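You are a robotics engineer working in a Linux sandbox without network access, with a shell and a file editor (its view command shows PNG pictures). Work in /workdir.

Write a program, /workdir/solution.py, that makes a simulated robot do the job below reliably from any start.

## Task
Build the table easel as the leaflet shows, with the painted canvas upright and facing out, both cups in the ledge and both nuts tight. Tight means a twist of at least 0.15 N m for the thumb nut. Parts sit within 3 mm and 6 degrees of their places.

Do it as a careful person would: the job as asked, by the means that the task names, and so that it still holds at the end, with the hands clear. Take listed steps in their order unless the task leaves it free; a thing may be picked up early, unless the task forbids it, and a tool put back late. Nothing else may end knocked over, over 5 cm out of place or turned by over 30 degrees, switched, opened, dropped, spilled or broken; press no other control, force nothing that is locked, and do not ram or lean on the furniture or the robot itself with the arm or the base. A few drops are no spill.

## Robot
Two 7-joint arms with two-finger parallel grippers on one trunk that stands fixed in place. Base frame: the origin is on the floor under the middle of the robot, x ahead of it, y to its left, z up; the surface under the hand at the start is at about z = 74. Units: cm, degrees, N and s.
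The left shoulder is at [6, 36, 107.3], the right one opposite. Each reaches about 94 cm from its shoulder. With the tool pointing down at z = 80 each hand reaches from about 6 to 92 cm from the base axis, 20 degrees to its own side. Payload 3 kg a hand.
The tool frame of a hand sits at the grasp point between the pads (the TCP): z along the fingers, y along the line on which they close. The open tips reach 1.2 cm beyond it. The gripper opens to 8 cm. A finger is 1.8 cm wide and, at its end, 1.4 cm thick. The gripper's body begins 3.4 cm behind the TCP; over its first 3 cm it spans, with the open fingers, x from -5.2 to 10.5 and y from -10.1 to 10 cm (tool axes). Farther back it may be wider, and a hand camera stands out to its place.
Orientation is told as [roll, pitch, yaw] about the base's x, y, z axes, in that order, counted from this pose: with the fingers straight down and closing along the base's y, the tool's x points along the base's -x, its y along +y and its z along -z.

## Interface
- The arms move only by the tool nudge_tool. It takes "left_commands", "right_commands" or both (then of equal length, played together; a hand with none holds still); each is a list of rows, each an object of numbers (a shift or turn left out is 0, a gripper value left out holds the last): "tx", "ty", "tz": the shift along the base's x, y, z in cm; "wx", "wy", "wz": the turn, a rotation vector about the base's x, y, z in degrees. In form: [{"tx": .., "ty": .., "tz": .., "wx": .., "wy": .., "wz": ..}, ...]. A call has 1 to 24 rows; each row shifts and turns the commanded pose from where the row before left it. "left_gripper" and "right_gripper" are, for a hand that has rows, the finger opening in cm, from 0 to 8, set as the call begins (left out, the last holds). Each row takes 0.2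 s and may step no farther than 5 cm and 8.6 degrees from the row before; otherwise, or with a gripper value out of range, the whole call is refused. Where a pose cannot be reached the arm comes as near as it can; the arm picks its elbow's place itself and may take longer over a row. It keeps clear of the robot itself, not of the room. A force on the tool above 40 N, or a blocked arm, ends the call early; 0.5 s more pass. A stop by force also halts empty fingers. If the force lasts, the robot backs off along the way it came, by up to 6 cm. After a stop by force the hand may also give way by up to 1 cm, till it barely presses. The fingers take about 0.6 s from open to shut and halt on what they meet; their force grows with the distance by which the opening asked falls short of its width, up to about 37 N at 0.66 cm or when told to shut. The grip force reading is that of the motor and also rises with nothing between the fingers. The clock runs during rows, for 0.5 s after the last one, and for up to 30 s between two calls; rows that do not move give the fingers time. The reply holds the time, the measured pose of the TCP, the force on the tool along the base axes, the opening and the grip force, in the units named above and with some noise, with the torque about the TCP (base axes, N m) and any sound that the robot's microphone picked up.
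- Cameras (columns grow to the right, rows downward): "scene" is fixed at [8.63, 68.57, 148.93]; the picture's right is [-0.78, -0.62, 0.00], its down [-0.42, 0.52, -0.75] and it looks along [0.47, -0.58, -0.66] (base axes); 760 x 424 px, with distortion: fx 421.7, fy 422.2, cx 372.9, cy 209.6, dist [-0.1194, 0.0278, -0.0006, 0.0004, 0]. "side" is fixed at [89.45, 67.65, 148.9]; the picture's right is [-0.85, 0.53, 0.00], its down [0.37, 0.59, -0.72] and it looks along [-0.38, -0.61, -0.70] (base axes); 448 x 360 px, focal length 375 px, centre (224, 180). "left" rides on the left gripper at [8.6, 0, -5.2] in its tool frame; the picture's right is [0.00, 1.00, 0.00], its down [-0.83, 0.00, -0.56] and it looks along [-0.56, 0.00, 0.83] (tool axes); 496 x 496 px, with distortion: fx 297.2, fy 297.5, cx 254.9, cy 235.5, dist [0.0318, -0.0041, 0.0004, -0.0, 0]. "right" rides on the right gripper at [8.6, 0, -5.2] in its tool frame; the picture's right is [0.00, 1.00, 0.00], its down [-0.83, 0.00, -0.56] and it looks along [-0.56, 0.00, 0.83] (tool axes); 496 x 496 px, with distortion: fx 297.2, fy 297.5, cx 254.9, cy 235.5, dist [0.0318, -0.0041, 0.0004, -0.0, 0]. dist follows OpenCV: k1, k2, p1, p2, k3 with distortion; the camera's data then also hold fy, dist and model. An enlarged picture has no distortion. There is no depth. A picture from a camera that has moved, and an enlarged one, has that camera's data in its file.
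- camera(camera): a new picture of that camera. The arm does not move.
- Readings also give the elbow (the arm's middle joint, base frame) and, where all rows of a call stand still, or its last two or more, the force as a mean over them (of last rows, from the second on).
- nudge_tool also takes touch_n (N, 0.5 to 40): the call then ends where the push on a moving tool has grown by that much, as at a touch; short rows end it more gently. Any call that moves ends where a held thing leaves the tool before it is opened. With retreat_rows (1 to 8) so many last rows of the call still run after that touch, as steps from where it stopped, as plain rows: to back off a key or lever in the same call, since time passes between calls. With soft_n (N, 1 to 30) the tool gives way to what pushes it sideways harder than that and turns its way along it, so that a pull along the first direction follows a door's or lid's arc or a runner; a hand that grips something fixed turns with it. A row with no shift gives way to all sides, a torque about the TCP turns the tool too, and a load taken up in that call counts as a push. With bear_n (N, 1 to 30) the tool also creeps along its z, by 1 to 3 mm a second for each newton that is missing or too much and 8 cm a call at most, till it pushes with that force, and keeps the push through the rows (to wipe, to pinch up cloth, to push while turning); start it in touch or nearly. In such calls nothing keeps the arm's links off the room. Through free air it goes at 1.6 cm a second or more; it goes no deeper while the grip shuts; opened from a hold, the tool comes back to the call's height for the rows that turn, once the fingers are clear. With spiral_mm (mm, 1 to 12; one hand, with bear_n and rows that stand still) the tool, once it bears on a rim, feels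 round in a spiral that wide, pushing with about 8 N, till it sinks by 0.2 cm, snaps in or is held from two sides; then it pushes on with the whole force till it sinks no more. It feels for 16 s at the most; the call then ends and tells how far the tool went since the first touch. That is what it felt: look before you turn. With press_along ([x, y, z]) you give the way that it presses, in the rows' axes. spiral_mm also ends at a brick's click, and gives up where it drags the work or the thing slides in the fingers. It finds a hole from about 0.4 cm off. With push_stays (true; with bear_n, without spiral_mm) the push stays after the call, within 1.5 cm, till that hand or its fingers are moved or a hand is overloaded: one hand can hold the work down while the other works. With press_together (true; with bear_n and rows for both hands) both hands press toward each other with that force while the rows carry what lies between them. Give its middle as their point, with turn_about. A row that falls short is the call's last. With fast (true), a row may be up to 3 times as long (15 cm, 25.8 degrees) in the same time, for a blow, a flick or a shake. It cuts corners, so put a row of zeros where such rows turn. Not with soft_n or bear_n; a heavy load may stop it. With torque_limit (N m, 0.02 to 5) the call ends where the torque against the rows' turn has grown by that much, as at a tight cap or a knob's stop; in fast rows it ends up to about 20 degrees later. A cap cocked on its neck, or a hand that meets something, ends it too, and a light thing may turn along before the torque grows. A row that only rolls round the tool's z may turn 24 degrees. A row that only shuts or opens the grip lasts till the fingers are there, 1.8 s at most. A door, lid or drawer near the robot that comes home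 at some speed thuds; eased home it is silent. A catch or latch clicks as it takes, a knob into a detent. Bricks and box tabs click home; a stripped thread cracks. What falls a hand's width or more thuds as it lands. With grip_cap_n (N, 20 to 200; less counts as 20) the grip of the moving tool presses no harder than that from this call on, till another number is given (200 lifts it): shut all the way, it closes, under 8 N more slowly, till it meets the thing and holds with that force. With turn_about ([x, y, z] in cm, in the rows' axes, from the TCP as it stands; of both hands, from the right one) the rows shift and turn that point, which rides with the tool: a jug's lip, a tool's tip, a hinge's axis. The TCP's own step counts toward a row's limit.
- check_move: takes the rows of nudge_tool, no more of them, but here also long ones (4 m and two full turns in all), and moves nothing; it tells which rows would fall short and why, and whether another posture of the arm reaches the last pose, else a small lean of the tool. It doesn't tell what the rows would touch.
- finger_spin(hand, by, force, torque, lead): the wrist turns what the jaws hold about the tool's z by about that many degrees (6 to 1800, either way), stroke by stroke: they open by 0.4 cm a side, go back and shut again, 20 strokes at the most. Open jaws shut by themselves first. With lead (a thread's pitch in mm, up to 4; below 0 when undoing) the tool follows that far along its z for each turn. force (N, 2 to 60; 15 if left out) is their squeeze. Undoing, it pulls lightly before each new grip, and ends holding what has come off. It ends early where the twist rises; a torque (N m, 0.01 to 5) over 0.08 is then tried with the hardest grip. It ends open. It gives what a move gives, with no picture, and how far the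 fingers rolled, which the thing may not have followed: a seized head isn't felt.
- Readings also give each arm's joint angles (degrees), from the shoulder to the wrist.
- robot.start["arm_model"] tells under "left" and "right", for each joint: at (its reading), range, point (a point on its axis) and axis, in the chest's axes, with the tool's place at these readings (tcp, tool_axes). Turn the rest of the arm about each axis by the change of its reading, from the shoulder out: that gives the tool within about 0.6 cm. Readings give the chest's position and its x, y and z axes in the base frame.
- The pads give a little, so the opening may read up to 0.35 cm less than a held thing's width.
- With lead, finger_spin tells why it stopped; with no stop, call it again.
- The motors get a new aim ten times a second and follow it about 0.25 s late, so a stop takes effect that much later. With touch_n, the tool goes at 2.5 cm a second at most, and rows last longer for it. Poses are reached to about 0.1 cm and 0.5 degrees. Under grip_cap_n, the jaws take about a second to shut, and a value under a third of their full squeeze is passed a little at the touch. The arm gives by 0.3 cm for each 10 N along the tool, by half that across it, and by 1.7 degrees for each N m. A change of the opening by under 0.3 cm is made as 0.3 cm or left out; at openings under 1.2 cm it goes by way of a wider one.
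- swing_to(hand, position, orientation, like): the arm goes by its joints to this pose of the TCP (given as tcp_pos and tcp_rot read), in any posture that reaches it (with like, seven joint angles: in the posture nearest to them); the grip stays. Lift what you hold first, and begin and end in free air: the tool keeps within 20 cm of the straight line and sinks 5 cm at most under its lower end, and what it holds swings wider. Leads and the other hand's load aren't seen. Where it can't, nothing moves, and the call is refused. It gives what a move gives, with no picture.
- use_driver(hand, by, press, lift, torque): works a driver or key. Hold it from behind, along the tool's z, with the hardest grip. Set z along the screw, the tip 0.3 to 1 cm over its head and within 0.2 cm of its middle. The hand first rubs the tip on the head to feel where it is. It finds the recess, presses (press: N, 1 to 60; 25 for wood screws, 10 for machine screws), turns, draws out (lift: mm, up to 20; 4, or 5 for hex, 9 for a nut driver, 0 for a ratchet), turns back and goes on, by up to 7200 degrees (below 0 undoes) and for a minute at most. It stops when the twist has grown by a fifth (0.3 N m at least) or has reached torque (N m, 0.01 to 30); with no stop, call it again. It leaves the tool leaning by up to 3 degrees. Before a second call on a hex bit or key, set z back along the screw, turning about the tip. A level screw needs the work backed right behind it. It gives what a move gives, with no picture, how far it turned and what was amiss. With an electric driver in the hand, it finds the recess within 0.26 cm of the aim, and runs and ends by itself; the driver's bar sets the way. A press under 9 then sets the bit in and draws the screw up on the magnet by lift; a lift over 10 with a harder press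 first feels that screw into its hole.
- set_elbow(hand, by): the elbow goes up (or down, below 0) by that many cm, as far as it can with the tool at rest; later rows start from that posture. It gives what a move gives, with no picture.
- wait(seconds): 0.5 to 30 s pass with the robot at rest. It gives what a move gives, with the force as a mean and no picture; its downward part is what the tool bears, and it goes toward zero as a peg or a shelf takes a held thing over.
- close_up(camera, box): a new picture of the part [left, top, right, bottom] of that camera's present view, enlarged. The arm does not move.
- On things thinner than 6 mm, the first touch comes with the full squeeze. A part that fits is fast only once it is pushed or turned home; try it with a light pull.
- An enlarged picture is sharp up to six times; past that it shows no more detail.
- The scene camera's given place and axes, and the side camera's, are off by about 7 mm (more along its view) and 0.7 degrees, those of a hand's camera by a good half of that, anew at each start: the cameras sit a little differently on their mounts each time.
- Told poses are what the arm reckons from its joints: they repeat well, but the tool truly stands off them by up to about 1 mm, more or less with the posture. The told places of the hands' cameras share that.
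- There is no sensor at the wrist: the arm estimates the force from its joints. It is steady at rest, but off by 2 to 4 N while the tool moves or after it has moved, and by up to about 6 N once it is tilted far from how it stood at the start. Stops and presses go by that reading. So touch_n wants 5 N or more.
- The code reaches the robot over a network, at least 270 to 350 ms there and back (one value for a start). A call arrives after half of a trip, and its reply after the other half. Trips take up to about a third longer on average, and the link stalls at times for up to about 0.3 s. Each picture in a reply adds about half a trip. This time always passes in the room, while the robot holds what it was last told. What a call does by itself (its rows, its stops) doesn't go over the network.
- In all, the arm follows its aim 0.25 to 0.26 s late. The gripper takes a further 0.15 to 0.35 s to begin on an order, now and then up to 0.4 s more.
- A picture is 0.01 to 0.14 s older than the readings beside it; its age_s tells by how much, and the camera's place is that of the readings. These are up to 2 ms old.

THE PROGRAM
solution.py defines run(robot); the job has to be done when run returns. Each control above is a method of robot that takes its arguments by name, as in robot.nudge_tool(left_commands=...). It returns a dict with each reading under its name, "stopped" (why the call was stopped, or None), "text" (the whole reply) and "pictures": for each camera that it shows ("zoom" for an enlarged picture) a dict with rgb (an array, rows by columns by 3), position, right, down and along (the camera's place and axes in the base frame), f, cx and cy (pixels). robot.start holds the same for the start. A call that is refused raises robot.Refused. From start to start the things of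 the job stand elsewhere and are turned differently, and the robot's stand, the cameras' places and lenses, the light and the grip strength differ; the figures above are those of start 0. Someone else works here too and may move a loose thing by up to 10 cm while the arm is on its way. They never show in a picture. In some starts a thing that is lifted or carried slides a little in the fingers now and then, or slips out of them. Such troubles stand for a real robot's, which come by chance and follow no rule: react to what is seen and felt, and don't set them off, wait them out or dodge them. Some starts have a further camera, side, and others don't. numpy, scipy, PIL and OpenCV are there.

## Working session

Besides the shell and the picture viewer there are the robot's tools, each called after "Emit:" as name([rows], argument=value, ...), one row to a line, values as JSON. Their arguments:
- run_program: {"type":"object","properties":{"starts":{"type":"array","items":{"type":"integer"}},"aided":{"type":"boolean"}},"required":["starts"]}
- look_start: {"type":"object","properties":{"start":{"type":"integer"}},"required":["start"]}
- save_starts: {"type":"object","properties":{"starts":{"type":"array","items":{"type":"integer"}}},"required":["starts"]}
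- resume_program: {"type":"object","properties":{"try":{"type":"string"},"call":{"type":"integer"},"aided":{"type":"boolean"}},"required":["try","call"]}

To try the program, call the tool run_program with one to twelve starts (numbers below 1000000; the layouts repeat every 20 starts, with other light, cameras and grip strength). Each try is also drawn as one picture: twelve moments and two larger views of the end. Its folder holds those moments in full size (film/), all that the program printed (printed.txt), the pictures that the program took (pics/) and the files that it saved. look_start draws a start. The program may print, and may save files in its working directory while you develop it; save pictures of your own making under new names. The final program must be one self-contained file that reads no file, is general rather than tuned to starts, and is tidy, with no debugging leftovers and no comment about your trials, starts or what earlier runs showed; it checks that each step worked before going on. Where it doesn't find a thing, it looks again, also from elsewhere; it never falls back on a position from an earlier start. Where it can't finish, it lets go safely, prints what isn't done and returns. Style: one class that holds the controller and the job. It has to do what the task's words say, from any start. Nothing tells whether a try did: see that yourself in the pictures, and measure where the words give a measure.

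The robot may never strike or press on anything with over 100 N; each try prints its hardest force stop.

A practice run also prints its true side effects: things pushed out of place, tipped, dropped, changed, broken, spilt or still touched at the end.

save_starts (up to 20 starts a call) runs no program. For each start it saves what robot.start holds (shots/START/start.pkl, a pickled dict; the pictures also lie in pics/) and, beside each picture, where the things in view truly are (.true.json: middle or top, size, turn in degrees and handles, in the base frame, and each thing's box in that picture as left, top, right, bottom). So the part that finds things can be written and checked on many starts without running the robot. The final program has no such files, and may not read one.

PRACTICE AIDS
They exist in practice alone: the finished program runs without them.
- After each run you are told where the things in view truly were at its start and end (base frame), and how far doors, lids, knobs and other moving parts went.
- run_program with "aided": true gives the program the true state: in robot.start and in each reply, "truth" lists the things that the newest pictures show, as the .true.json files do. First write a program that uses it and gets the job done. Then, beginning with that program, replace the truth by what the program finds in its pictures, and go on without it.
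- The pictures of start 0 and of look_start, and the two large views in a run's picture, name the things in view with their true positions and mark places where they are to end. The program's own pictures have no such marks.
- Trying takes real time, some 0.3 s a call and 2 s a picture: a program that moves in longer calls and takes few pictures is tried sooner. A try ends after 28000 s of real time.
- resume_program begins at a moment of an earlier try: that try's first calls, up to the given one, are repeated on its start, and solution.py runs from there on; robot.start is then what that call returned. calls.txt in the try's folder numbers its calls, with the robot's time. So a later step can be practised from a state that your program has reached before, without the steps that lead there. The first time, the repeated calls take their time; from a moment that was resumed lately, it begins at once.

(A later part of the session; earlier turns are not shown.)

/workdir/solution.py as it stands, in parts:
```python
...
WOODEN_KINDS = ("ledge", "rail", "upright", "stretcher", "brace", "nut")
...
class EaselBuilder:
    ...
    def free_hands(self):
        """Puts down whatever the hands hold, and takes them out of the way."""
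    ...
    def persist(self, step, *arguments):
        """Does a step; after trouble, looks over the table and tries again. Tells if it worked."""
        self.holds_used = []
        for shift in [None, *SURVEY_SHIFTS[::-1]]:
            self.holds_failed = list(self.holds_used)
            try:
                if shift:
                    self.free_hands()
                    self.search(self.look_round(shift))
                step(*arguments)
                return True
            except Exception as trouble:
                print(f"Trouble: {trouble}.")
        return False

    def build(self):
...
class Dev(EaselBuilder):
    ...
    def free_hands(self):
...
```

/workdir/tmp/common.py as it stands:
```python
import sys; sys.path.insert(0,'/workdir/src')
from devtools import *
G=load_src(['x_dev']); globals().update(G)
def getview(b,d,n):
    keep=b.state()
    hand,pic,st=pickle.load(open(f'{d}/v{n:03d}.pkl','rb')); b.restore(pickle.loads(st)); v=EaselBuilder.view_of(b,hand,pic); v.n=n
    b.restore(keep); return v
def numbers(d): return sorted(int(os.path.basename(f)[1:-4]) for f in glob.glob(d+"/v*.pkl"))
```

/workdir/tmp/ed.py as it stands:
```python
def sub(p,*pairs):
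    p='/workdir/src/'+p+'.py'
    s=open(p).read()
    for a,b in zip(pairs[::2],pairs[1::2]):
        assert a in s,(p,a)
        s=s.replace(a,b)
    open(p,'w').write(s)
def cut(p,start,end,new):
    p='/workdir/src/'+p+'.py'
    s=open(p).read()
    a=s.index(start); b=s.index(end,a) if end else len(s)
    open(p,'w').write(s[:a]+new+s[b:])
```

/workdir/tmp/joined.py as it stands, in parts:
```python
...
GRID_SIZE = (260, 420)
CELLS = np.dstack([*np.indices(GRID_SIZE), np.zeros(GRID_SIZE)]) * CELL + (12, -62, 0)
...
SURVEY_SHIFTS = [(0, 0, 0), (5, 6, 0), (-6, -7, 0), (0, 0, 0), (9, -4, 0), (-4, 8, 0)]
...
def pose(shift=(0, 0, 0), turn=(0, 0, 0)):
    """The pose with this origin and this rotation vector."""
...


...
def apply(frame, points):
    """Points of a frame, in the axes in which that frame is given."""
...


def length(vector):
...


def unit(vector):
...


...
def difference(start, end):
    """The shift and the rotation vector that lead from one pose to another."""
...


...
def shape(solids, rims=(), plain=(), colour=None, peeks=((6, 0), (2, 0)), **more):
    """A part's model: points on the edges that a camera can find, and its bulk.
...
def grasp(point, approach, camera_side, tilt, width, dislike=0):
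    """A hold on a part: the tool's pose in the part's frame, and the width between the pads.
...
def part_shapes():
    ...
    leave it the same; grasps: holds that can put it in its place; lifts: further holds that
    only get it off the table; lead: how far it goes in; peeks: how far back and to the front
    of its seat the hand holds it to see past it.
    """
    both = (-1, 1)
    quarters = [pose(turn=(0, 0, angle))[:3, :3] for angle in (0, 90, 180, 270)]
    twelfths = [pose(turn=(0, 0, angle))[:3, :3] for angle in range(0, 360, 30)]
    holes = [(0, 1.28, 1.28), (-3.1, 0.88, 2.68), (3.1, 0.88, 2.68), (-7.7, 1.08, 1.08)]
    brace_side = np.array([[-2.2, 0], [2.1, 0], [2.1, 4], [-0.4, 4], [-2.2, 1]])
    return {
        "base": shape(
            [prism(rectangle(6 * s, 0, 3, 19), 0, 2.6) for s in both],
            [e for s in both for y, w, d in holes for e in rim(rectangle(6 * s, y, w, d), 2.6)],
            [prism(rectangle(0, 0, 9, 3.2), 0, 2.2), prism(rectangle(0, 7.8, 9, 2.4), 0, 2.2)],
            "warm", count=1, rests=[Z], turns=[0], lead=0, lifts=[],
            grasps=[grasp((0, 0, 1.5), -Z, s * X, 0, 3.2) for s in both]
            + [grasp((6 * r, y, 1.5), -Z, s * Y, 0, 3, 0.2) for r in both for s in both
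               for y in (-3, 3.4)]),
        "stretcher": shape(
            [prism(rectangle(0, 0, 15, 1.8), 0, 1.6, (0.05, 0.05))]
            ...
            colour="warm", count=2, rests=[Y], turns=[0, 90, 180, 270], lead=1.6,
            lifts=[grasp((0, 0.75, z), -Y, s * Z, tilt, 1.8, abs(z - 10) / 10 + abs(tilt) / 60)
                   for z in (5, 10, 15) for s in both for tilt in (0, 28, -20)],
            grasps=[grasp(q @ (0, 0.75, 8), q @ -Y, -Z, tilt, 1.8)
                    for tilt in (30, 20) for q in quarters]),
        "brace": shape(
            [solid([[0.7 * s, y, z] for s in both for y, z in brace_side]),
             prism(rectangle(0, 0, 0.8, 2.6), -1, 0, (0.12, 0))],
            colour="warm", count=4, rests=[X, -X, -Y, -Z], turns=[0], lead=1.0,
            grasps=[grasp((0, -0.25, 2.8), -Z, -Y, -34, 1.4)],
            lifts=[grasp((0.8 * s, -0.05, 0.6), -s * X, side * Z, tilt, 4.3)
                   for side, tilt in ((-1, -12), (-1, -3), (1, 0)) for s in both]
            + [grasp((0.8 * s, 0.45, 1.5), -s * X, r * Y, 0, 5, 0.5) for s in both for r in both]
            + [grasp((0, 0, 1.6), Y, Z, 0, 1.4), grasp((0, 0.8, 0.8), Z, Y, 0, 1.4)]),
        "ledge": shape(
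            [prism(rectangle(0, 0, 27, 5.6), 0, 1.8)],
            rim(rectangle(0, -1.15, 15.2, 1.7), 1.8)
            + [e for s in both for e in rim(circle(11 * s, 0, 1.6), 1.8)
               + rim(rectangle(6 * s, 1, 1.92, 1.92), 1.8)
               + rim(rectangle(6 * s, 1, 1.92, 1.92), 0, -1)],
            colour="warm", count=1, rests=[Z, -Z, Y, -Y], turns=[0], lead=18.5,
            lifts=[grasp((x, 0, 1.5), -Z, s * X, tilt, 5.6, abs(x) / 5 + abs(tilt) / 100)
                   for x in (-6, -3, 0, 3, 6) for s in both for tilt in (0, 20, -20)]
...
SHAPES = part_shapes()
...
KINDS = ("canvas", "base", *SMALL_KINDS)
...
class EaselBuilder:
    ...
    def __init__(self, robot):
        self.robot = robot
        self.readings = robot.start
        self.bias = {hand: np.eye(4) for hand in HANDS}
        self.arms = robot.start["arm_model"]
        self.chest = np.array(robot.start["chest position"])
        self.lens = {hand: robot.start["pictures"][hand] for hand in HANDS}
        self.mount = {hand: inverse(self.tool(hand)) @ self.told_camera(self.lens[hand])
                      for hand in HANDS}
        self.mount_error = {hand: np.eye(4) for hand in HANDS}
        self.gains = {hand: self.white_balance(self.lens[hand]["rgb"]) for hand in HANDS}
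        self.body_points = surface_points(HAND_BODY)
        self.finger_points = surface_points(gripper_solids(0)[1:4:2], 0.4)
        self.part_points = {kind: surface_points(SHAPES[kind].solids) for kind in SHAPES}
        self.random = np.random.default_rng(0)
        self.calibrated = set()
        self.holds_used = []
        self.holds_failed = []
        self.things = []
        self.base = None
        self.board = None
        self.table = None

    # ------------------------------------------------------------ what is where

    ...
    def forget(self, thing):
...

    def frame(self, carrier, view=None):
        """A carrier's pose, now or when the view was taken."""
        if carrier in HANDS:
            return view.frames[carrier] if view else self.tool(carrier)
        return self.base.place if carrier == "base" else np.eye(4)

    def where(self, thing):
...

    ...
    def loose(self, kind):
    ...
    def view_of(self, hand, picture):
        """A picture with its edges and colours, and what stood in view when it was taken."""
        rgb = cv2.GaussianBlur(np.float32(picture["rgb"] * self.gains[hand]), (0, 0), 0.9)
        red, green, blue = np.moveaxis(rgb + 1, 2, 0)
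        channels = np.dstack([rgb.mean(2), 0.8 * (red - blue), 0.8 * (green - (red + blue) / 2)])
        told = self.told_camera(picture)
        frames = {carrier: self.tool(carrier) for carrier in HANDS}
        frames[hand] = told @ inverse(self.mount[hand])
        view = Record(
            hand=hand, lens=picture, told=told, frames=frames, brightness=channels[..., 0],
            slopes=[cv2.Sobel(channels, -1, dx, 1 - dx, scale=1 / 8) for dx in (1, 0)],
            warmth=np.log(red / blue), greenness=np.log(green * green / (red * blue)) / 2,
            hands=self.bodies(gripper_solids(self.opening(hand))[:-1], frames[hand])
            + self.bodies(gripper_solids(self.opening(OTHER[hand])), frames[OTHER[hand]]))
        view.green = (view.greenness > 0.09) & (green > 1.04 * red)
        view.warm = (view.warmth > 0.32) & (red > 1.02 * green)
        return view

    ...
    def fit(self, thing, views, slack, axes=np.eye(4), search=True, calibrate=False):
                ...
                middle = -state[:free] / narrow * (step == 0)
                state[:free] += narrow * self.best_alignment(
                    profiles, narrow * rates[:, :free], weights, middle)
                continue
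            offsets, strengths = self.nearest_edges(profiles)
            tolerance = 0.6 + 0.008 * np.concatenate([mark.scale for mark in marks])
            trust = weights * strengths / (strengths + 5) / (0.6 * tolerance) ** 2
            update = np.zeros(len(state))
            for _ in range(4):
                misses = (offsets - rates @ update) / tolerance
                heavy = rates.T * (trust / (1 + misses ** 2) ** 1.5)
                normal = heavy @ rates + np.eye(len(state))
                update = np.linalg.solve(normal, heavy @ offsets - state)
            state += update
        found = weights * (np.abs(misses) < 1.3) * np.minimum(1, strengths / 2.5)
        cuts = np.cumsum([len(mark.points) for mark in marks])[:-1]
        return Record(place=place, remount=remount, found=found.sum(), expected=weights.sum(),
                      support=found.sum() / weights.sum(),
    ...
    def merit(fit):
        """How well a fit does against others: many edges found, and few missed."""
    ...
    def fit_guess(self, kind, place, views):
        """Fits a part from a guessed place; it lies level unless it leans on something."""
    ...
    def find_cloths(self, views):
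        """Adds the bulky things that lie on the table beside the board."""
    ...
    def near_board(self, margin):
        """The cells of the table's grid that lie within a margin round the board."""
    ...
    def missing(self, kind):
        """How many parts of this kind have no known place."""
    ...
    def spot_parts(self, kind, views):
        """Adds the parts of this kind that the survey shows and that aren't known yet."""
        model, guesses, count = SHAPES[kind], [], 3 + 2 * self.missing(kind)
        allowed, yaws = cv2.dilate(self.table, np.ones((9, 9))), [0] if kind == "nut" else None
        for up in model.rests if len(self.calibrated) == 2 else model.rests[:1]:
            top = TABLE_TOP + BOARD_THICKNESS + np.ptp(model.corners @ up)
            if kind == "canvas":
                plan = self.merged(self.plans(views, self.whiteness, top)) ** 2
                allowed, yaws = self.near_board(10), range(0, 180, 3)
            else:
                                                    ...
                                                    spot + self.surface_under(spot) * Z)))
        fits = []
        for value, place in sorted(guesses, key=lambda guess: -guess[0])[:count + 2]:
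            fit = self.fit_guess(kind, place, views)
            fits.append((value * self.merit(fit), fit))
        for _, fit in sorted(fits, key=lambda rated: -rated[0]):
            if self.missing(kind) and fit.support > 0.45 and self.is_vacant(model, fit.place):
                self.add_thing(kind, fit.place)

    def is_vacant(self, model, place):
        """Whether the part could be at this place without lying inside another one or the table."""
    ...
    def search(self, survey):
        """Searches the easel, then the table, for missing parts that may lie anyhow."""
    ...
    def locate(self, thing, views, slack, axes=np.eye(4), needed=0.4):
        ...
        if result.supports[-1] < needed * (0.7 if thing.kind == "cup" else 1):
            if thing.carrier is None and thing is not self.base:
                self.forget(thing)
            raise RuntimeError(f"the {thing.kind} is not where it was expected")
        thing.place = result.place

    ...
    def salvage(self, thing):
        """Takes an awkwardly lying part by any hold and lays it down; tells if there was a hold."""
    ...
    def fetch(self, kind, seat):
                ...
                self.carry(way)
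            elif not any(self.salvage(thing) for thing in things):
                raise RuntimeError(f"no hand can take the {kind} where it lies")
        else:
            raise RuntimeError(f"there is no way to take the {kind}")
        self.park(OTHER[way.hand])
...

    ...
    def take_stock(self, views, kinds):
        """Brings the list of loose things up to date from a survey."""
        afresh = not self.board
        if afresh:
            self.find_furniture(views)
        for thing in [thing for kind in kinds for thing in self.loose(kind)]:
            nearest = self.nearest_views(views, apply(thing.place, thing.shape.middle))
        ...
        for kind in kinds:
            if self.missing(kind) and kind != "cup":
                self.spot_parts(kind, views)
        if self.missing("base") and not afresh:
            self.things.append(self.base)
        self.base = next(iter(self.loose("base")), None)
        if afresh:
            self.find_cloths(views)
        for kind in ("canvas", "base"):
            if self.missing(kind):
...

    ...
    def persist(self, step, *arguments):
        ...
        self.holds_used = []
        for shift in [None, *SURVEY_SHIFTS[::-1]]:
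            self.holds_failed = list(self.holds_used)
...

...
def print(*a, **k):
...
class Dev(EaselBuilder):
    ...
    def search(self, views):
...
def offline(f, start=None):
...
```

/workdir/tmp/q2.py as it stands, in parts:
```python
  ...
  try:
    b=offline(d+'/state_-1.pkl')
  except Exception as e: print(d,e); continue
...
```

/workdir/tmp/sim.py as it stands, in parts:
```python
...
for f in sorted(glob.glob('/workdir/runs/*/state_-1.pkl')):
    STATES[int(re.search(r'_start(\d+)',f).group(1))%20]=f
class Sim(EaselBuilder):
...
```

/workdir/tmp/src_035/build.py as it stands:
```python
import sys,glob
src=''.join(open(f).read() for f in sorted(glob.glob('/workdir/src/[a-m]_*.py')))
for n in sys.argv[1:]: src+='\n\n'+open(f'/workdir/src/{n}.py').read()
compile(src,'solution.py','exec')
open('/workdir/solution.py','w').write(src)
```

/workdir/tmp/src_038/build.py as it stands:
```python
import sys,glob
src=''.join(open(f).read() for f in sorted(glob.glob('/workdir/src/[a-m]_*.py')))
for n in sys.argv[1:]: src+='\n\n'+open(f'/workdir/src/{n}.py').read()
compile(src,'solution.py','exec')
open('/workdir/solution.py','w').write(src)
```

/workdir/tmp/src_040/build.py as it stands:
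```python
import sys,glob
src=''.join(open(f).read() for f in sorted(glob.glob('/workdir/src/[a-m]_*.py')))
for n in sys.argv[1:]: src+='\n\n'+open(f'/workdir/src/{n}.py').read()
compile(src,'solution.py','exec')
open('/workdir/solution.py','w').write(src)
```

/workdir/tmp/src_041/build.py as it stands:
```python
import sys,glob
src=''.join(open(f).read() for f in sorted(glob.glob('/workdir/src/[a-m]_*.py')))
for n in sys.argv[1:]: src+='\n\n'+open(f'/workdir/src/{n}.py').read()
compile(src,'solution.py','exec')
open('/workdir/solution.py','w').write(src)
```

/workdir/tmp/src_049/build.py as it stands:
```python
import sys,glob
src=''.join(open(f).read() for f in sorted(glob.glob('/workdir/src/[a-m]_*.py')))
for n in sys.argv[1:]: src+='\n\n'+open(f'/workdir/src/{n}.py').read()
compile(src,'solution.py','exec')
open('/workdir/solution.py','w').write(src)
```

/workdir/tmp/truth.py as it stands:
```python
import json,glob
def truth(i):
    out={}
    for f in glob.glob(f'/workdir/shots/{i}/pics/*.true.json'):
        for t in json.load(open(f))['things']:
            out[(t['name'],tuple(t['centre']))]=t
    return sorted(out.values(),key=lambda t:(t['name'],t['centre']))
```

```bash
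cd /workdir/tmp; export OMP_NUM_THREADS=1; pkill -f simb.py; cat > e.py <<'E'
from ed import *
sub('a_model',
'''    brace_side = np.array([[-2.2, 0], [2.1, 0], [2.1, 4], [-0.4, 4], [-2.2, 1]])
''','''    brace_side = np.array([[-2.2, 0], [2.1, 0], [2.1, 4], [-0.4, 4], [-2.2, 1]])
    slope = unit([0, 3, -1.8])
    corner_holds = [(-1.5, 0.45, Y + 0.4 * Z), (1.3, 0.1, Z), (1.5, 0.25, -slope)]
''',
'rests=[X, -X, -Y, -Z], turns=[0], lead=1.0','rests=[X, -X, -Y, -Z, slope], turns=[0], lead=1.0',
'''            + [grasp((0, 0, 1.6), Y, Z, 0, 1.4), grasp((0, 0.8, 0.8), Z, Y, 0, 1.4)]),
''','''            + [grasp((0, y, z), approach, s * np.cross(approach, X), 0, 1.4)
               for y, z, approach in corner_holds for s in both]
            + [grasp((0, 0, 1.6), Y, Z, 0, 1.4)]),
''')
E
python3 e.py; cat ../src/devtools.py; (timeout 500 python3 simb.py 6 0 20 234 > sb1.txt 2>&1 &); timeout 500 python3 simb.py 6 20 40 234 > sb2.txt 2>&1; cat sb1.txt sb2.txt
```

```text
import sys,pickle,json,glob,os,time
def load_src(names=None):
    src=''.join(open(f).read() for f in sorted(glob.glob('/workdir/src/[a-m]_*.py')))
    for n in names or []: src+='\n\n'+open(f'/workdir/src/{n}.py').read()
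    g={'__name__':'sol'}; exec(compile(src,'/workdir/tmp/joined.py','exec'),g); open('/workdir/tmp/joined.py','w').write(src); return g
class FakeRobot:
    class Refused(Exception): pass
    def __init__(s,i): s.start=pickle.load(open(f'/workdir/shots/{i%20}/start.pkl','rb'))
sys.path.insert(0,'/workdir/tmp')
from truth import truth
def load_survey(b,f):
    vs=[]
    for hand,lens,frames in pickle.load(open(f,'rb')):
        b.readings=dict(b.readings)
        for h in ('left','right'):
            T=frames[h]; b.readings[h+'_tcp_pos']=T[:3,3]
            from scipy.spatial.transform import Rotation
            import numpy as np
            b.readings[h+'_tcp_rot']=Rotation.from_matrix(T[:3,:3]@np.diag([-1,1,-1])).as_euler('xyz',degrees=True)
        vs.append(b.view_of(hand,lens))
    return vs
0 L 0 [ 0.   0.9 -0.5] [37. 25.] rel [-15. -15.] 4s R:bra Lh:bra
1 L 1 [-0. -0. -1.] [ 47. -29.] rel [39. -8.] 3s R:bra Lh:bra
2 L 2 [ 0.   0.9 -0.5] [69.  9.] rel [11. 11.] 4s R:bra Lh:bra
3 L 3 [ 0.   0.9 -0.5] [44. 40.] rel [-29.  -8.] 29s L:bra down R:bra Lh:bra
4 L 4 [ 0.   0.9 -0.5] [70. 14.] rel [ 4. 18.] 34s L:bra down R:bra Lh:bra
5 L 5 [ 0.   0.9 -0.5] [37. 57.] rel [-33.  -9.] 149s L:bra down R:bra Lh:bra
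6 L 6 [-0. -0. -1.] [56. 19.] rel [-11.   3.] 94s R:bra down L:bra down R:bra Lh:bra
7 L 7 [ 0.   0.9 -0.5] [69. 33.] rel [-13.  15.] 41s L:bra down R:bra Lh:bra
8 L 8 [ 0.   0.9 -0.5] [ 49. -26.] rel [42. -2.] 3s R:bra Lh:bra
20 L 0 [ 0.   0.9 -0.5] [40. 10.] rel [ -0. -12.] 4s R:bra Lh:bra
21 L 1 [-0. -1. -0.] [65. -2.] rel [11. 10.] 20s R:bra down L:bra
22 L 2 [ 0.   0.9 -0.5] [49. 41.] rel [-21. -10.] 29s L:bra down R:bra Lh:bra
23 L 3 [-0. -1. -0.] [33. -3.] rel [ 14. -17.] 13s L:bra down L:bra
24 L 4 [-0. -0. -1.] [63. 48.] rel [-30.  11.] 39s L:bra down R:bra Lh:bra
25 L 5 [-0. -0. -1.] [31. 61.] rel [-37. -15.] 124s L:bra down R:bra Lh:bra
26 L 6 [ 0.   0.9 -0.5] [37. 29.] rel [-18. -17.] 3s R:bra Lh:bra
27 L 7 [-0. -1. -0.] [45. 31.] rel [-12.  -9.] 72s R:bra down L:bra down L:bra
28 L 8 [-0. -0. -1.] [ 64. -19.] rel [34. 12.] 2s R:bra Lh:bra
```

```bash
cd /workdir/tmp; export OMP_NUM_THREADS=1; pkill -f simb.py; cat > reg.py <<'E'
# reg.py tag i n: first-survey regression on stored runs
from common import *
import re
from truth import truth
ds=[os.path.dirname(f) for f in sorted(glob.glob('/workdir/runs/0[345]*/state_-1.pkl'))]
seen={}
for d in ds: seen[int(re.search(r'_start(\d+)',d).group(1))]=d
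out={}
for s,d in list(sorted(seen.items()))[int(sys.argv[2])::int(sys.argv[3])]:
    try:
        b=offline(d+'/state_-1.pkl'); old=list(b.things)
        views=[getview(b,d,n) for n in numbers(d)[:6]]
    except Exception as e: print(s,'skip',repr(e)[:80]); continue
    b.things=[]; b.board=None; t0=time.process_time()
    try: b.take_stock(views,KINDS[:-1])
    except RuntimeError as e: print(s,'!!',e); continue
    T=truth(s%20); bad=[]
    for t in b.things:
        if t.kind in KINDS:
            c=apply(t.place,t.shape.middle)
            gap=min(length(c[:2]-u['centre'][:2]) for u in T if t.kind in u['name'])
            if gap>1.0: bad.append((t.kind,c.round(1),round(gap,1)))
    print(s,'missing',[k for k in KINDS[:-1] if b.missing(k)],'bad',bad,'cloths',[apply(t.place,t.shape.middle)[:2].round() for t in b.loose('cloth')],'%.0fs'%(time.process_time()-t0),file=sys.stdout,flush=True)
E
ls -d ../runs/0[345]*/state_-1.pkl | wc -l; python3 -c "
from truth import truth
print([u['name'] for u in truth(0)])"
cat > e.py <<'E'
from ed import *
sub('c_vision',
'''        view.warm = (view.warmth > 0.32) & (red > 1.02 * green)
''','''        view.warm = (view.warmth > 0.32) & ((red > 1.02 * green) | (green > 170))
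''')
sub('b_motion','''        self.table = None
''','''        self.table = None
        self.trust = np.ones(GRID_SIZE)
''',
'''    def frame(self, carrier, view=None):
''','''    def doubt(self, thing):
        """Forgets a loose part, and lets what the survey shows at its place count for less."""
        middle = apply(thing.place, thing.shape.middle)
        self.trust[length((CELLS - middle)[..., :2]) < 2] *= 0.7
        self.forget(thing)

    def frame(self, carrier, view=None):
''')
sub('d_find','''        allowed, yaws = cv2.dilate(self.table, np.ones((9, 9))), [0] if kind == "nut" else None
''','''        allowed = cv2.dilate(self.table, np.ones((9, 9))) * self.trust
        allowed *= np.where(self.near_board(4), 1, 0.8)
        yaws = [0] if kind == "nut" else None
''')
sub('f_handle','''            if thing.carrier is None and thing is not self.base:
                self.forget(thing)
''','''            if thing.carrier is None and thing is not self.base:
                self.doubt(thing)
''',
'''        for _ in range(4):
            if self.missing(kind):''','''        for _ in range(5):
            if self.missing(kind):''',
'''            elif not any(self.salvage(thing) for thing in things):
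''','''            elif not any(self.salvage(thing) for thing in things):
                for thing in things:
                    self.doubt(thing)
''')
sub('g_job','''            if self.missing(kind) and kind != "cup":
                self.spot_parts(kind, views)
''','''            if self.missing(kind) and kind != "cup":
                self.spot_parts(kind, views)
            if afresh and kind == "ledge":
                self.find_cloths(views)
''','''        if afresh:
            self.find_cloths(views)
        for kind in ("canvas", "base"):''','''        for kind in ("canvas", "base"):''',
'[None, *SURVEY_SHIFTS[::-1]]','[None, *SURVEY_SHIFTS[::-1] * 2]')
E
cp -r ../src /tmp/src_pre; (timeout 550 python3 reg.py old 0 2 > rg_old0.txt 2>&1 &); timeout 550 python3 reg.py old 1 2 > rg_old1.txt 2>&1; cat rg_old0.txt rg_old1.txt
```

```text
58
['canvas ledge', 'clamp rail', 'corner brace', 'corner brace', 'corner brace', 'corner brace', 'dipper cup', 'dipper cup', 'easel base', 'folded white t-shirt', 'front stretcher', 'painted canvas', 'thumb nut', 'thumb nut', 'upright', 'upright']
140 missing [] bad [] cloths [array([ 48., -53.]), array([ 78., -52.])] 42s
148 missing [] bad [] cloths [array([ 54., -49.]), array([ 83., -47.])] 41s
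154 missing [] bad [] cloths [array([ 38., -48.]), array([ 67., -47.])] 40s
156 missing [] bad [] cloths [array([ 48., -44.]), array([ 77., -42.])] 41s
158 missing [] bad [] cloths [array([ 43., -38.]), array([ 72., -37.])] 39s
160 missing [] bad [] cloths [array([ 48., -53.]), array([ 78., -52.])] 41s
162 missing [] bad [] cloths [array([ 59., -44.]), array([ 87., -40.])] 41s
164 missing [] bad [] cloths [array([ 53., -49.]), array([ 83., -47.])] 44s
166 missing [] bad [] cloths [array([ 43., -52.]), array([ 73., -52.])] 40s
168 missing [] bad [] cloths [array([ 54., -49.]), array([ 83., -47.])] 43s
170 missing [] bad [] cloths [array([ 53., -49.]), array([ 83., -47.])] 42s
182 missing [] bad [] cloths [array([ 59., -44.]), array([ 87., -41.])] 35s
[0]   fit board@None v19 sup [0.66 0.7  0.42 0.6  0.74 0.58] n=166 d [-0.21  0.18 -0.02] [ 0.  0. -0.]
142 missing [] bad [] cloths [array([ 59., -44.]), array([ 87., -41.])] 44s
152 missing [] bad [] cloths [array([ 43., -44.]), array([ 72., -42.])] 39s
155 missing [] bad [] cloths [array([ 53., -53.]), array([ 82., -51.])] 43s
157 missing [] bad [] cloths [array([ 45., -48.]), array([ 72., -47.])] 41s
159 missing [] bad [] cloths [array([ 38., -38.]), array([ 67., -37.])] 40s
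161 missing [] bad [] cloths [array([ 53., -53.]), array([ 80., -51.])] 41s
163 missing [] bad [] cloths [array([ 43., -52.]), array([ 72., -52.])] 38s
165 missing [] bad [('nut', array([ 35.9, -40.6,  74.6]), np.float64(40.0))] cloths [array([ 37., -38.]), array([ 67., -37.])] 38s
167 missing [] bad [] cloths [array([ 53., -44.]), array([ 82., -42.])] 40s
169 missing [] bad [] cloths [array([ 48., -39.]), array([ 78., -37.])] 40s
171 missing [] bad [] cloths [array([ 43., -38.]), array([ 72., -37.])] 40s
183 missing [] bad [] cloths [array([ 43., -52.]), array([ 73., -52.])] 38s
```

```bash
cd /workdir/tmp; export OMP_NUM_THREADS=1; pkill -f reg.py; python3 - <<'E'
s=open('e.py').read()
a=s.index("sub('g_job'")
s=s[:a]+'''sub('g_job',"""            self.things, self.board = [], None
""","""            self.things, self.board = [], None
            self.take_stock(views, ("canvas", "base", "ledge"))
""",
'[None, *SURVEY_SHIFTS[::-1]]','[None, *SURVEY_SHIFTS[::-1] * 2]')
'''
open('e.py','w').write(s)
s=open('reg.py').read()
s=s.replace("try: b.take_stock(views,KINDS[:-1])","try: b.take_stock(views,('canvas','base','ledge')); b.take_stock(views,KINDS[:-1])").replace("list(sorted(seen.items()))","list(sorted(seen.items(),key=lambda kv:(kv[0] not in (165,278),-kv[0])))")
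open('reg.py','w').write(s)
E
python3 e.py; (timeout 1500 python3 reg.py new 0 2 > rg_new0.txt 2>&1 &); (timeout 1500 python3 reg.py new 1 2 > rg_new1.txt 2>&1 &) ; sleep 420; cat rg_new0.txt rg_new1.txt
```

```text
278 missing [] bad [] cloths [array([ 43., -39.]), array([ 72., -36.])] 38s
257 missing [] bad [] cloths [array([ 43., -49.]), array([ 73., -47.])] 38s
253 missing [] bad [] cloths [array([ 53., -39.]), array([ 83., -37.])] 44s
249 missing [] bad [] cloths [array([ 48., -39.]), array([ 78., -36.])] 40s
225 missing ['upright'] bad [('rail', array([30.2, 46.8, 77.8]), np.float64(49.5))] cloths [array([ 38., -38.]), array([ 67., -37.])] 41s
213 missing [] bad [] cloths [array([ 54., -39.]), array([ 83., -37.])] 42s
211 missing ['upright'] bad [('rail', array([35.7, 47.7, 77.7]), np.float64(49.3))] cloths [array([ 43., -39.]), array([ 73., -37.])] 41s
209 missing [] bad [] cloths [array([ 48., -39.]), array([ 77., -37.])] 39s
207 missing [] bad [] cloths [array([ 53., -44.]), array([ 82., -42.])] 39s
205 missing [] bad [] cloths [array([ 38., -39.]), array([ 67., -37.])] 38s
165 missing [] bad [] cloths [array([ 37., -38.]), array([ 67., -37.])] 37s
254 missing [] bad [] cloths [array([ 38., -49.]), array([ 67., -47.])] 38s
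250 missing [] bad [] cloths [array([ 54., -49.]), array([ 83., -47.])] 43s
244 missing [] bad [] cloths [array([ 53., -49.]), array([ 83., -47.])] 44s
214 missing [] bad [] cloths [array([ 37., -49.]), array([ 67., -47.])] 41s
212 missing [] bad [] cloths [array([ 43., -44.]), array([ 72., -42.])] 40s
210 missing [] bad [] cloths [array([ 53., -49.]), array([ 83., -47.])] 39s
208 missing [] bad [] cloths [array([ 53., -49.]), array([ 83., -47.])] 44s
206 missing [] bad [] cloths [array([ 43., -52.]), array([ 73., -52.])] 41s
19 sup [0.92 0.83 0.85 0.91 0.85 0.47] n=270 d [ 0.02 -0.21 -0.07] [0.  0.  0.5]
[0]   fit board@None v19 sup [0.69 0.67 0.44 0.59 0.77 0.66] n=173 d [-0.32  0.03 -0.02] [-0.   0.  -0.1]
```

```bash
cd /workdir/tmp; export OMP_NUM_THREADS=1; pkill -f reg.py; cat > q1.py <<'E'
from common import *
d=sorted(glob.glob(f'/workdir/runs/*_start{sys.argv[1]}/state_-1.pkl'))[-1][:-13]
b=offline(d+'/state_-1.pkl')
print([(t.kind,apply(t.place,t.shape.middle).round(1)) for t in b.things if t.kind in('rail','upright')])
views=[getview(b,d,n) for n in numbers(d)[:6]]
b.things=[]; b.board=None
b.take_stock(views,('canvas','base','ledge'))
og=b.fit_guess
def fg(kind,place,views):
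    r=og(kind,place,views); print(kind,apply(place,SHAPES[kind].middle).round(1),place[2,:3].round(),'->',apply(r.place,SHAPES[kind].middle).round(1),'sup %.2f found %.1f exp %.1f merit %.0f'%(r.support,r.found,r.expected,b.merit(r)),np.round(r.supports,2), b.is_vacant(SHAPES[kind],r.place)); return r
b.fit_guess=fg
om=b.matches
def m(*a,**k):
    r=om(*a,**k); print(a[1],[(round(float(v),2),round(y),s[:2].round()) for v,y,s in r]); return r
b.matches=m
b.spot_parts('rail',views)
E
python3 q1.py 225 > q1a.txt & python3 q1.py 211; wait; cat q1a.txt
```

```text
[('upright', array([40.5, 47.6, 75.8])), ('rail', array([50.4,  0.5, 75.8])), ('upright', array([35.5, 47.7, 75.8]))]
[0. 0. 1.] [(0.79, 88, array([50.,  0.])), (0.79, 268, array([50.,  0.])), (0.42, 0, array([ 39., -53.])), (0.42, 180, array([ 39., -53.])), (0.42, 88, array([ 36., -12.]))]
[-0. -0. -1.] [(0.79, 88, array([50.,  0.])), (0.79, 268, array([50.,  0.])), (0.42, 0, array([ 39., -53.])), (0.42, 180, array([ 39., -53.])), (0.42, 88, array([ 36., -12.]))]
[0. 1. 0.] [(0.8, 88, array([36., 50.])), (0.8, 268, array([36., 50.])), (0.8, 88, array([36., 48.])), (0.8, 268, array([36., 48.])), (0.8, 88, array([41., 48.]))]
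[-0. -1. -0.] [(0.8, 88, array([36., 50.])), (0.8, 268, array([36., 50.])), (0.8, 88, array([36., 48.])), (0.8, 268, array([36., 48.])), (0.8, 88, array([41., 48.]))]
rail [36.2 50.  77.4] [0. 1. 0.] -> [36.  50.1 77.4] sup 0.36 found 32.0 exp 89.2 merit 4 [0.46 0.22 0.  ] True
rail [36.2 50.  77.4] [0. 1. 0.] -> [36.  50.1 77.4] sup 0.36 found 32.0 exp 89.2 merit 4 [0.46 0.22 0.  ] True
rail [36.2 50.  77.4] [ 0. -1.  0.] -> [36.  48.7 77.4] sup 0.41 found 38.6 exp 94.0 merit 7 [0.54 0.26 0.  ] True
rail [36.2 50.  77.4] [ 0. -1.  0.] -> [36.  50.1 77.4] sup 0.36 found 32.0 exp 89.2 merit 4 [0.46 0.22 0.  ] True
rail [36.2 47.6 77.4] [0. 1. 0.] -> [35.7 47.7 77.7] sup 0.79 found 55.4 exp 69.9 merit 35 [0.79 0.79 0.  ] True
rail [36.2 47.6 77.4] [0. 1. 0.] -> [35.7 47.7 77.7] sup 0.79 found 55.4 exp 69.9 merit 35 [0.79 0.79 0.  ] True
rail [36.2 47.6 77.4] [ 0. -1.  0.] -> [35.7 47.7 77.7] sup 0.79 found 55.4 exp 69.9 merit 35 [0.79 0.79 0.  ] True
[('upright', array([34.9, 47. , 75.8])), ('rail', array([46.4,  0.2, 75.7])), ('upright', array([29.8, 46.8, 75.8]))]
[0. 0. 1.] [(0.84, 92, array([47., -0.])), (0.84, 272, array([47., -0.])), (0.42, 0, array([ 38., -53.])), (0.42, 180, array([ 38., -53.])), (0.41, 88, array([ 33., -14.]))]
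[-0. -0. -1.] [(0.84, 92, array([47., -0.])), (0.84, 272, array([47., -0.])), (0.42, 0, array([ 38., -53.])), (0.42, 180, array([ 38., -53.])), (0.41, 88, array([ 33., -14.]))]
[0. 1. 0.] [(0.87, 92, array([31., 47.])), (0.87, 272, array([31., 47.])), (0.85, 92, array([35., 47.])), (0.85, 272, array([35., 47.])), (0.69, 92, array([40., 42.]))]
[-0. -1. -0.] [(0.87, 92, array([31., 47.])), (0.87, 272, array([31., 47.])), (0.85, 92, array([35., 47.])), (0.85, 272, array([35., 47.])), (0.69, 92, array([40., 42.]))]
rail [30.9 46.8 77.4] [0. 1. 0.] -> [30.2 46.8 77.8] sup 0.66 found 52.3 exp 78.9 merit 23 [0.61 0.73 0.  ] True
rail [30.9 46.8 77.4] [0. 1. 0.] -> [30.2 46.8 77.8] sup 0.66 found 52.3 exp 78.9 merit 23 [0.61 0.73 0.  ] True
rail [30.9 46.8 77.4] [ 0. -1.  0.] -> [29.9 46.7 77.4] sup 0.24 found 46.0 exp 193.7 merit 3 [0.25 0.22 0.  ] True
rail [30.9 46.8 77.4] [ 0. -1.  0.] -> [30.3 46.8 77.7] sup 0.58 found 45.5 exp 78.9 merit 15 [0.51 0.65 0.  ] True
rail [35.4 46.8 77.4] [0. 1. 0.] -> [35.3 46.9 77.3] sup 0.46 found 43.6 exp 95.6 merit 9 [0.6  0.29 0.  ] True
rail [35.4 46.8 77.4] [0. 1. 0.] -> [35.3 46.9 77.3] sup 0.46 found 43.6 exp 95.6 merit 9 [0.6  0.29 0.  ] True
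rail [35.4 46.8 77.4] [ 0. -1.  0.] -> [35.3 46.9 77.3] sup 0.46 found 43.6 exp 95.6 merit 9 [0.6  0.29 0.  ] True
```

```bash
cd /workdir/tmp; export OMP_NUM_THREADS=1; cat > e.py <<'E'
from ed import *
sub('d_find','''        fits = []
        for value, place in sorted(guesses, key=lambda guess: -guess[0])[:count + 2]:
            fit = self.fit_guess(kind, place, views)
            fits.append((value * self.merit(fit), fit))
''','''        guesses.sort(key=lambda guess: -guess[0])
        fits = []
        for rank, (value, place) in enumerate(guesses):
            if rank < count + 2 or value > 0.8 * guesses[0][0]:
                fit = self.fit_guess(kind, place, views)
                fits.append((value * self.merit(fit), fit))
''')
E
python3 e.py; python3 - <<'E'
s=open('reg.py').read()
s=s.replace("(kv[0] not in (165,278),-kv[0])","(kv[0] not in (165,278,225,211),-kv[0])")
s=s.replace("    print(s,'missing'","""            twin=min((u for u in old if u.kind==t.kind),key=lambda u:length(apply(u.place,u.shape.middle)-c))
            ang=min(length(difference(t.place@pose(turn=a*Z),twin.place)[1]) for a in t.shape.turns)
            if ang>10 and t.kind not in('nut','canvas'): bad.append((t.kind,'turn',round(ang)))
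    print(s,'missing'""")
open('reg.py','w').write(s)
E
(timeout 1500 python3 reg.py new 0 2 > rg_new0.txt 2>&1 &); (timeout 1500 python3 reg.py new 1 2 > rg_new1.txt 2>&1 &) ; sleep 570; cat rg_new0.txt rg_new1.txt | cut -c1-200
```

```text
278 missing [] bad [] cloths [array([ 43., -39.]), array([ 72., -36.])] 44s
211 missing [] bad [] cloths [array([ 43., -39.]), array([ 73., -37.])] 43s
257 missing [] bad [] cloths [array([ 43., -49.]), array([ 73., -47.])] 44s
253 missing [] bad [] cloths [array([ 53., -39.]), array([ 83., -37.])] 46s
249 missing [] bad [] cloths [array([ 48., -39.]), array([ 78., -36.])] 45s
214 missing [] bad [] cloths [array([ 37., -49.]), array([ 67., -47.])] 43s
212 missing [] bad [] cloths [array([ 43., -44.]), array([ 72., -42.])] 44s
209 missing [] bad [] cloths [array([ 48., -39.]), array([ 77., -37.])] 41s
207 missing [] bad [] cloths [array([ 53., -44.]), array([ 82., -42.])] 41s
205 missing [] bad [] cloths [array([ 38., -39.]), array([ 67., -37.])] 42s
203 missing [] bad [] cloths [array([ 43., -52.]), array([ 72., -52.])] 43s
194 missing [] bad [] cloths [array([ 38., -49.]), array([ 67., -47.])] 38s
225 missing [] bad [] cloths [array([ 38., -38.]), array([ 67., -37.])] 43s
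165 missing [] bad [] cloths [array([ 37., -38.]), array([ 67., -37.])] 43s
254 missing [] bad [] cloths [array([ 38., -49.]), array([ 67., -47.])] 46s
250 missing [] bad [] cloths [array([ 54., -49.]), array([ 83., -47.])] 47s
244 missing [] bad [] cloths [array([ 53., -49.]), array([ 83., -47.])] 47s
213 missing [] bad [] cloths [array([ 54., -39.]), array([ 83., -37.])] 45s
210 missing [] bad [] cloths [array([ 53., -49.]), array([ 83., -47.])] 45s
208 missing [] bad [] cloths [array([ 53., -49.]), array([ 83., -47.])] 44s
206 missing [] bad [] cloths [array([ 43., -52.]), array([ 73., -52.])] 43s
204 missing [] bad [] cloths [array([ 54., -49.]), array([ 83., -47.])] 45s
195 missing [] bad [] cloths [array([ 53., -53.]), array([ 82., -51.])] 39s
193 missing [] bad [] cloths [array([ 54., -39.]), array([ 83., -36.])] 49s
0.76] n=115 d [ 0.08  0.07 -0.02] [ 0.  -0.3  0. ]
```

```bash
cd /workdir/tmp; export OMP_NUM_THREADS=1; pkill -f reg.py; cat > e.py <<'E'
from ed import *
sub('g_job','''        """Does a step; after trouble, looks over the table and tries again. Tells if it worked."""
        self.holds_used = []
        for shift in [None, *SURVEY_SHIFTS[::-1] * 2]:
            self.holds_failed = list(self.holds_used)
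            try:
                if shift:
                    self.free_hands()
''','''        """Does a step; after trouble, looks over the table and tries again. Tells if it worked.

        Now and then all loose wooden parts are looked for anew, lest one was taken for another.
        """
        self.holds_used = []
        for attempt, shift in enumerate([None, *SURVEY_SHIFTS[::-1] * 2]):
            self.holds_failed = list(self.holds_used)
            try:
                if shift:
                    self.free_hands()
                    for kind in WOODEN_KINDS if attempt % 5 == 0 else ():
                        for thing in self.loose(kind):
                            self.forget(thing)
''')
E
python3 e.py; cd ..; python3 src/build.py; awk 'length>100' solution.py | wc -l; wc -l solution.py; python3 -m pyflakes solution.py 2>/dev/null; rm -rf tmp/src_051; cp -r src tmp/src_051; cd tmp; cat > bg1.sh <<'E'
export OMP_NUM_THREADS=1
timeout 900 python3 simb.py 7 0 20 > sb_ledge.txt 2>&1
timeout 600 python3 simb.py 9 0 20 > sb_rail.txt 2>&1
timeout 500 python3 simb.py 11 0 30 > sb_nut.txt 2>&1
timeout 500 python3 simb.py 13 0 30 > sb_cup.txt 2>&1
timeout 500 python3 simb.py 2 0 20 > sb_upright.txt 2>&1
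E
nohup nice bash bg1.sh > /dev/null 2>&1 &
```

```text
0
2109 solution.py
```

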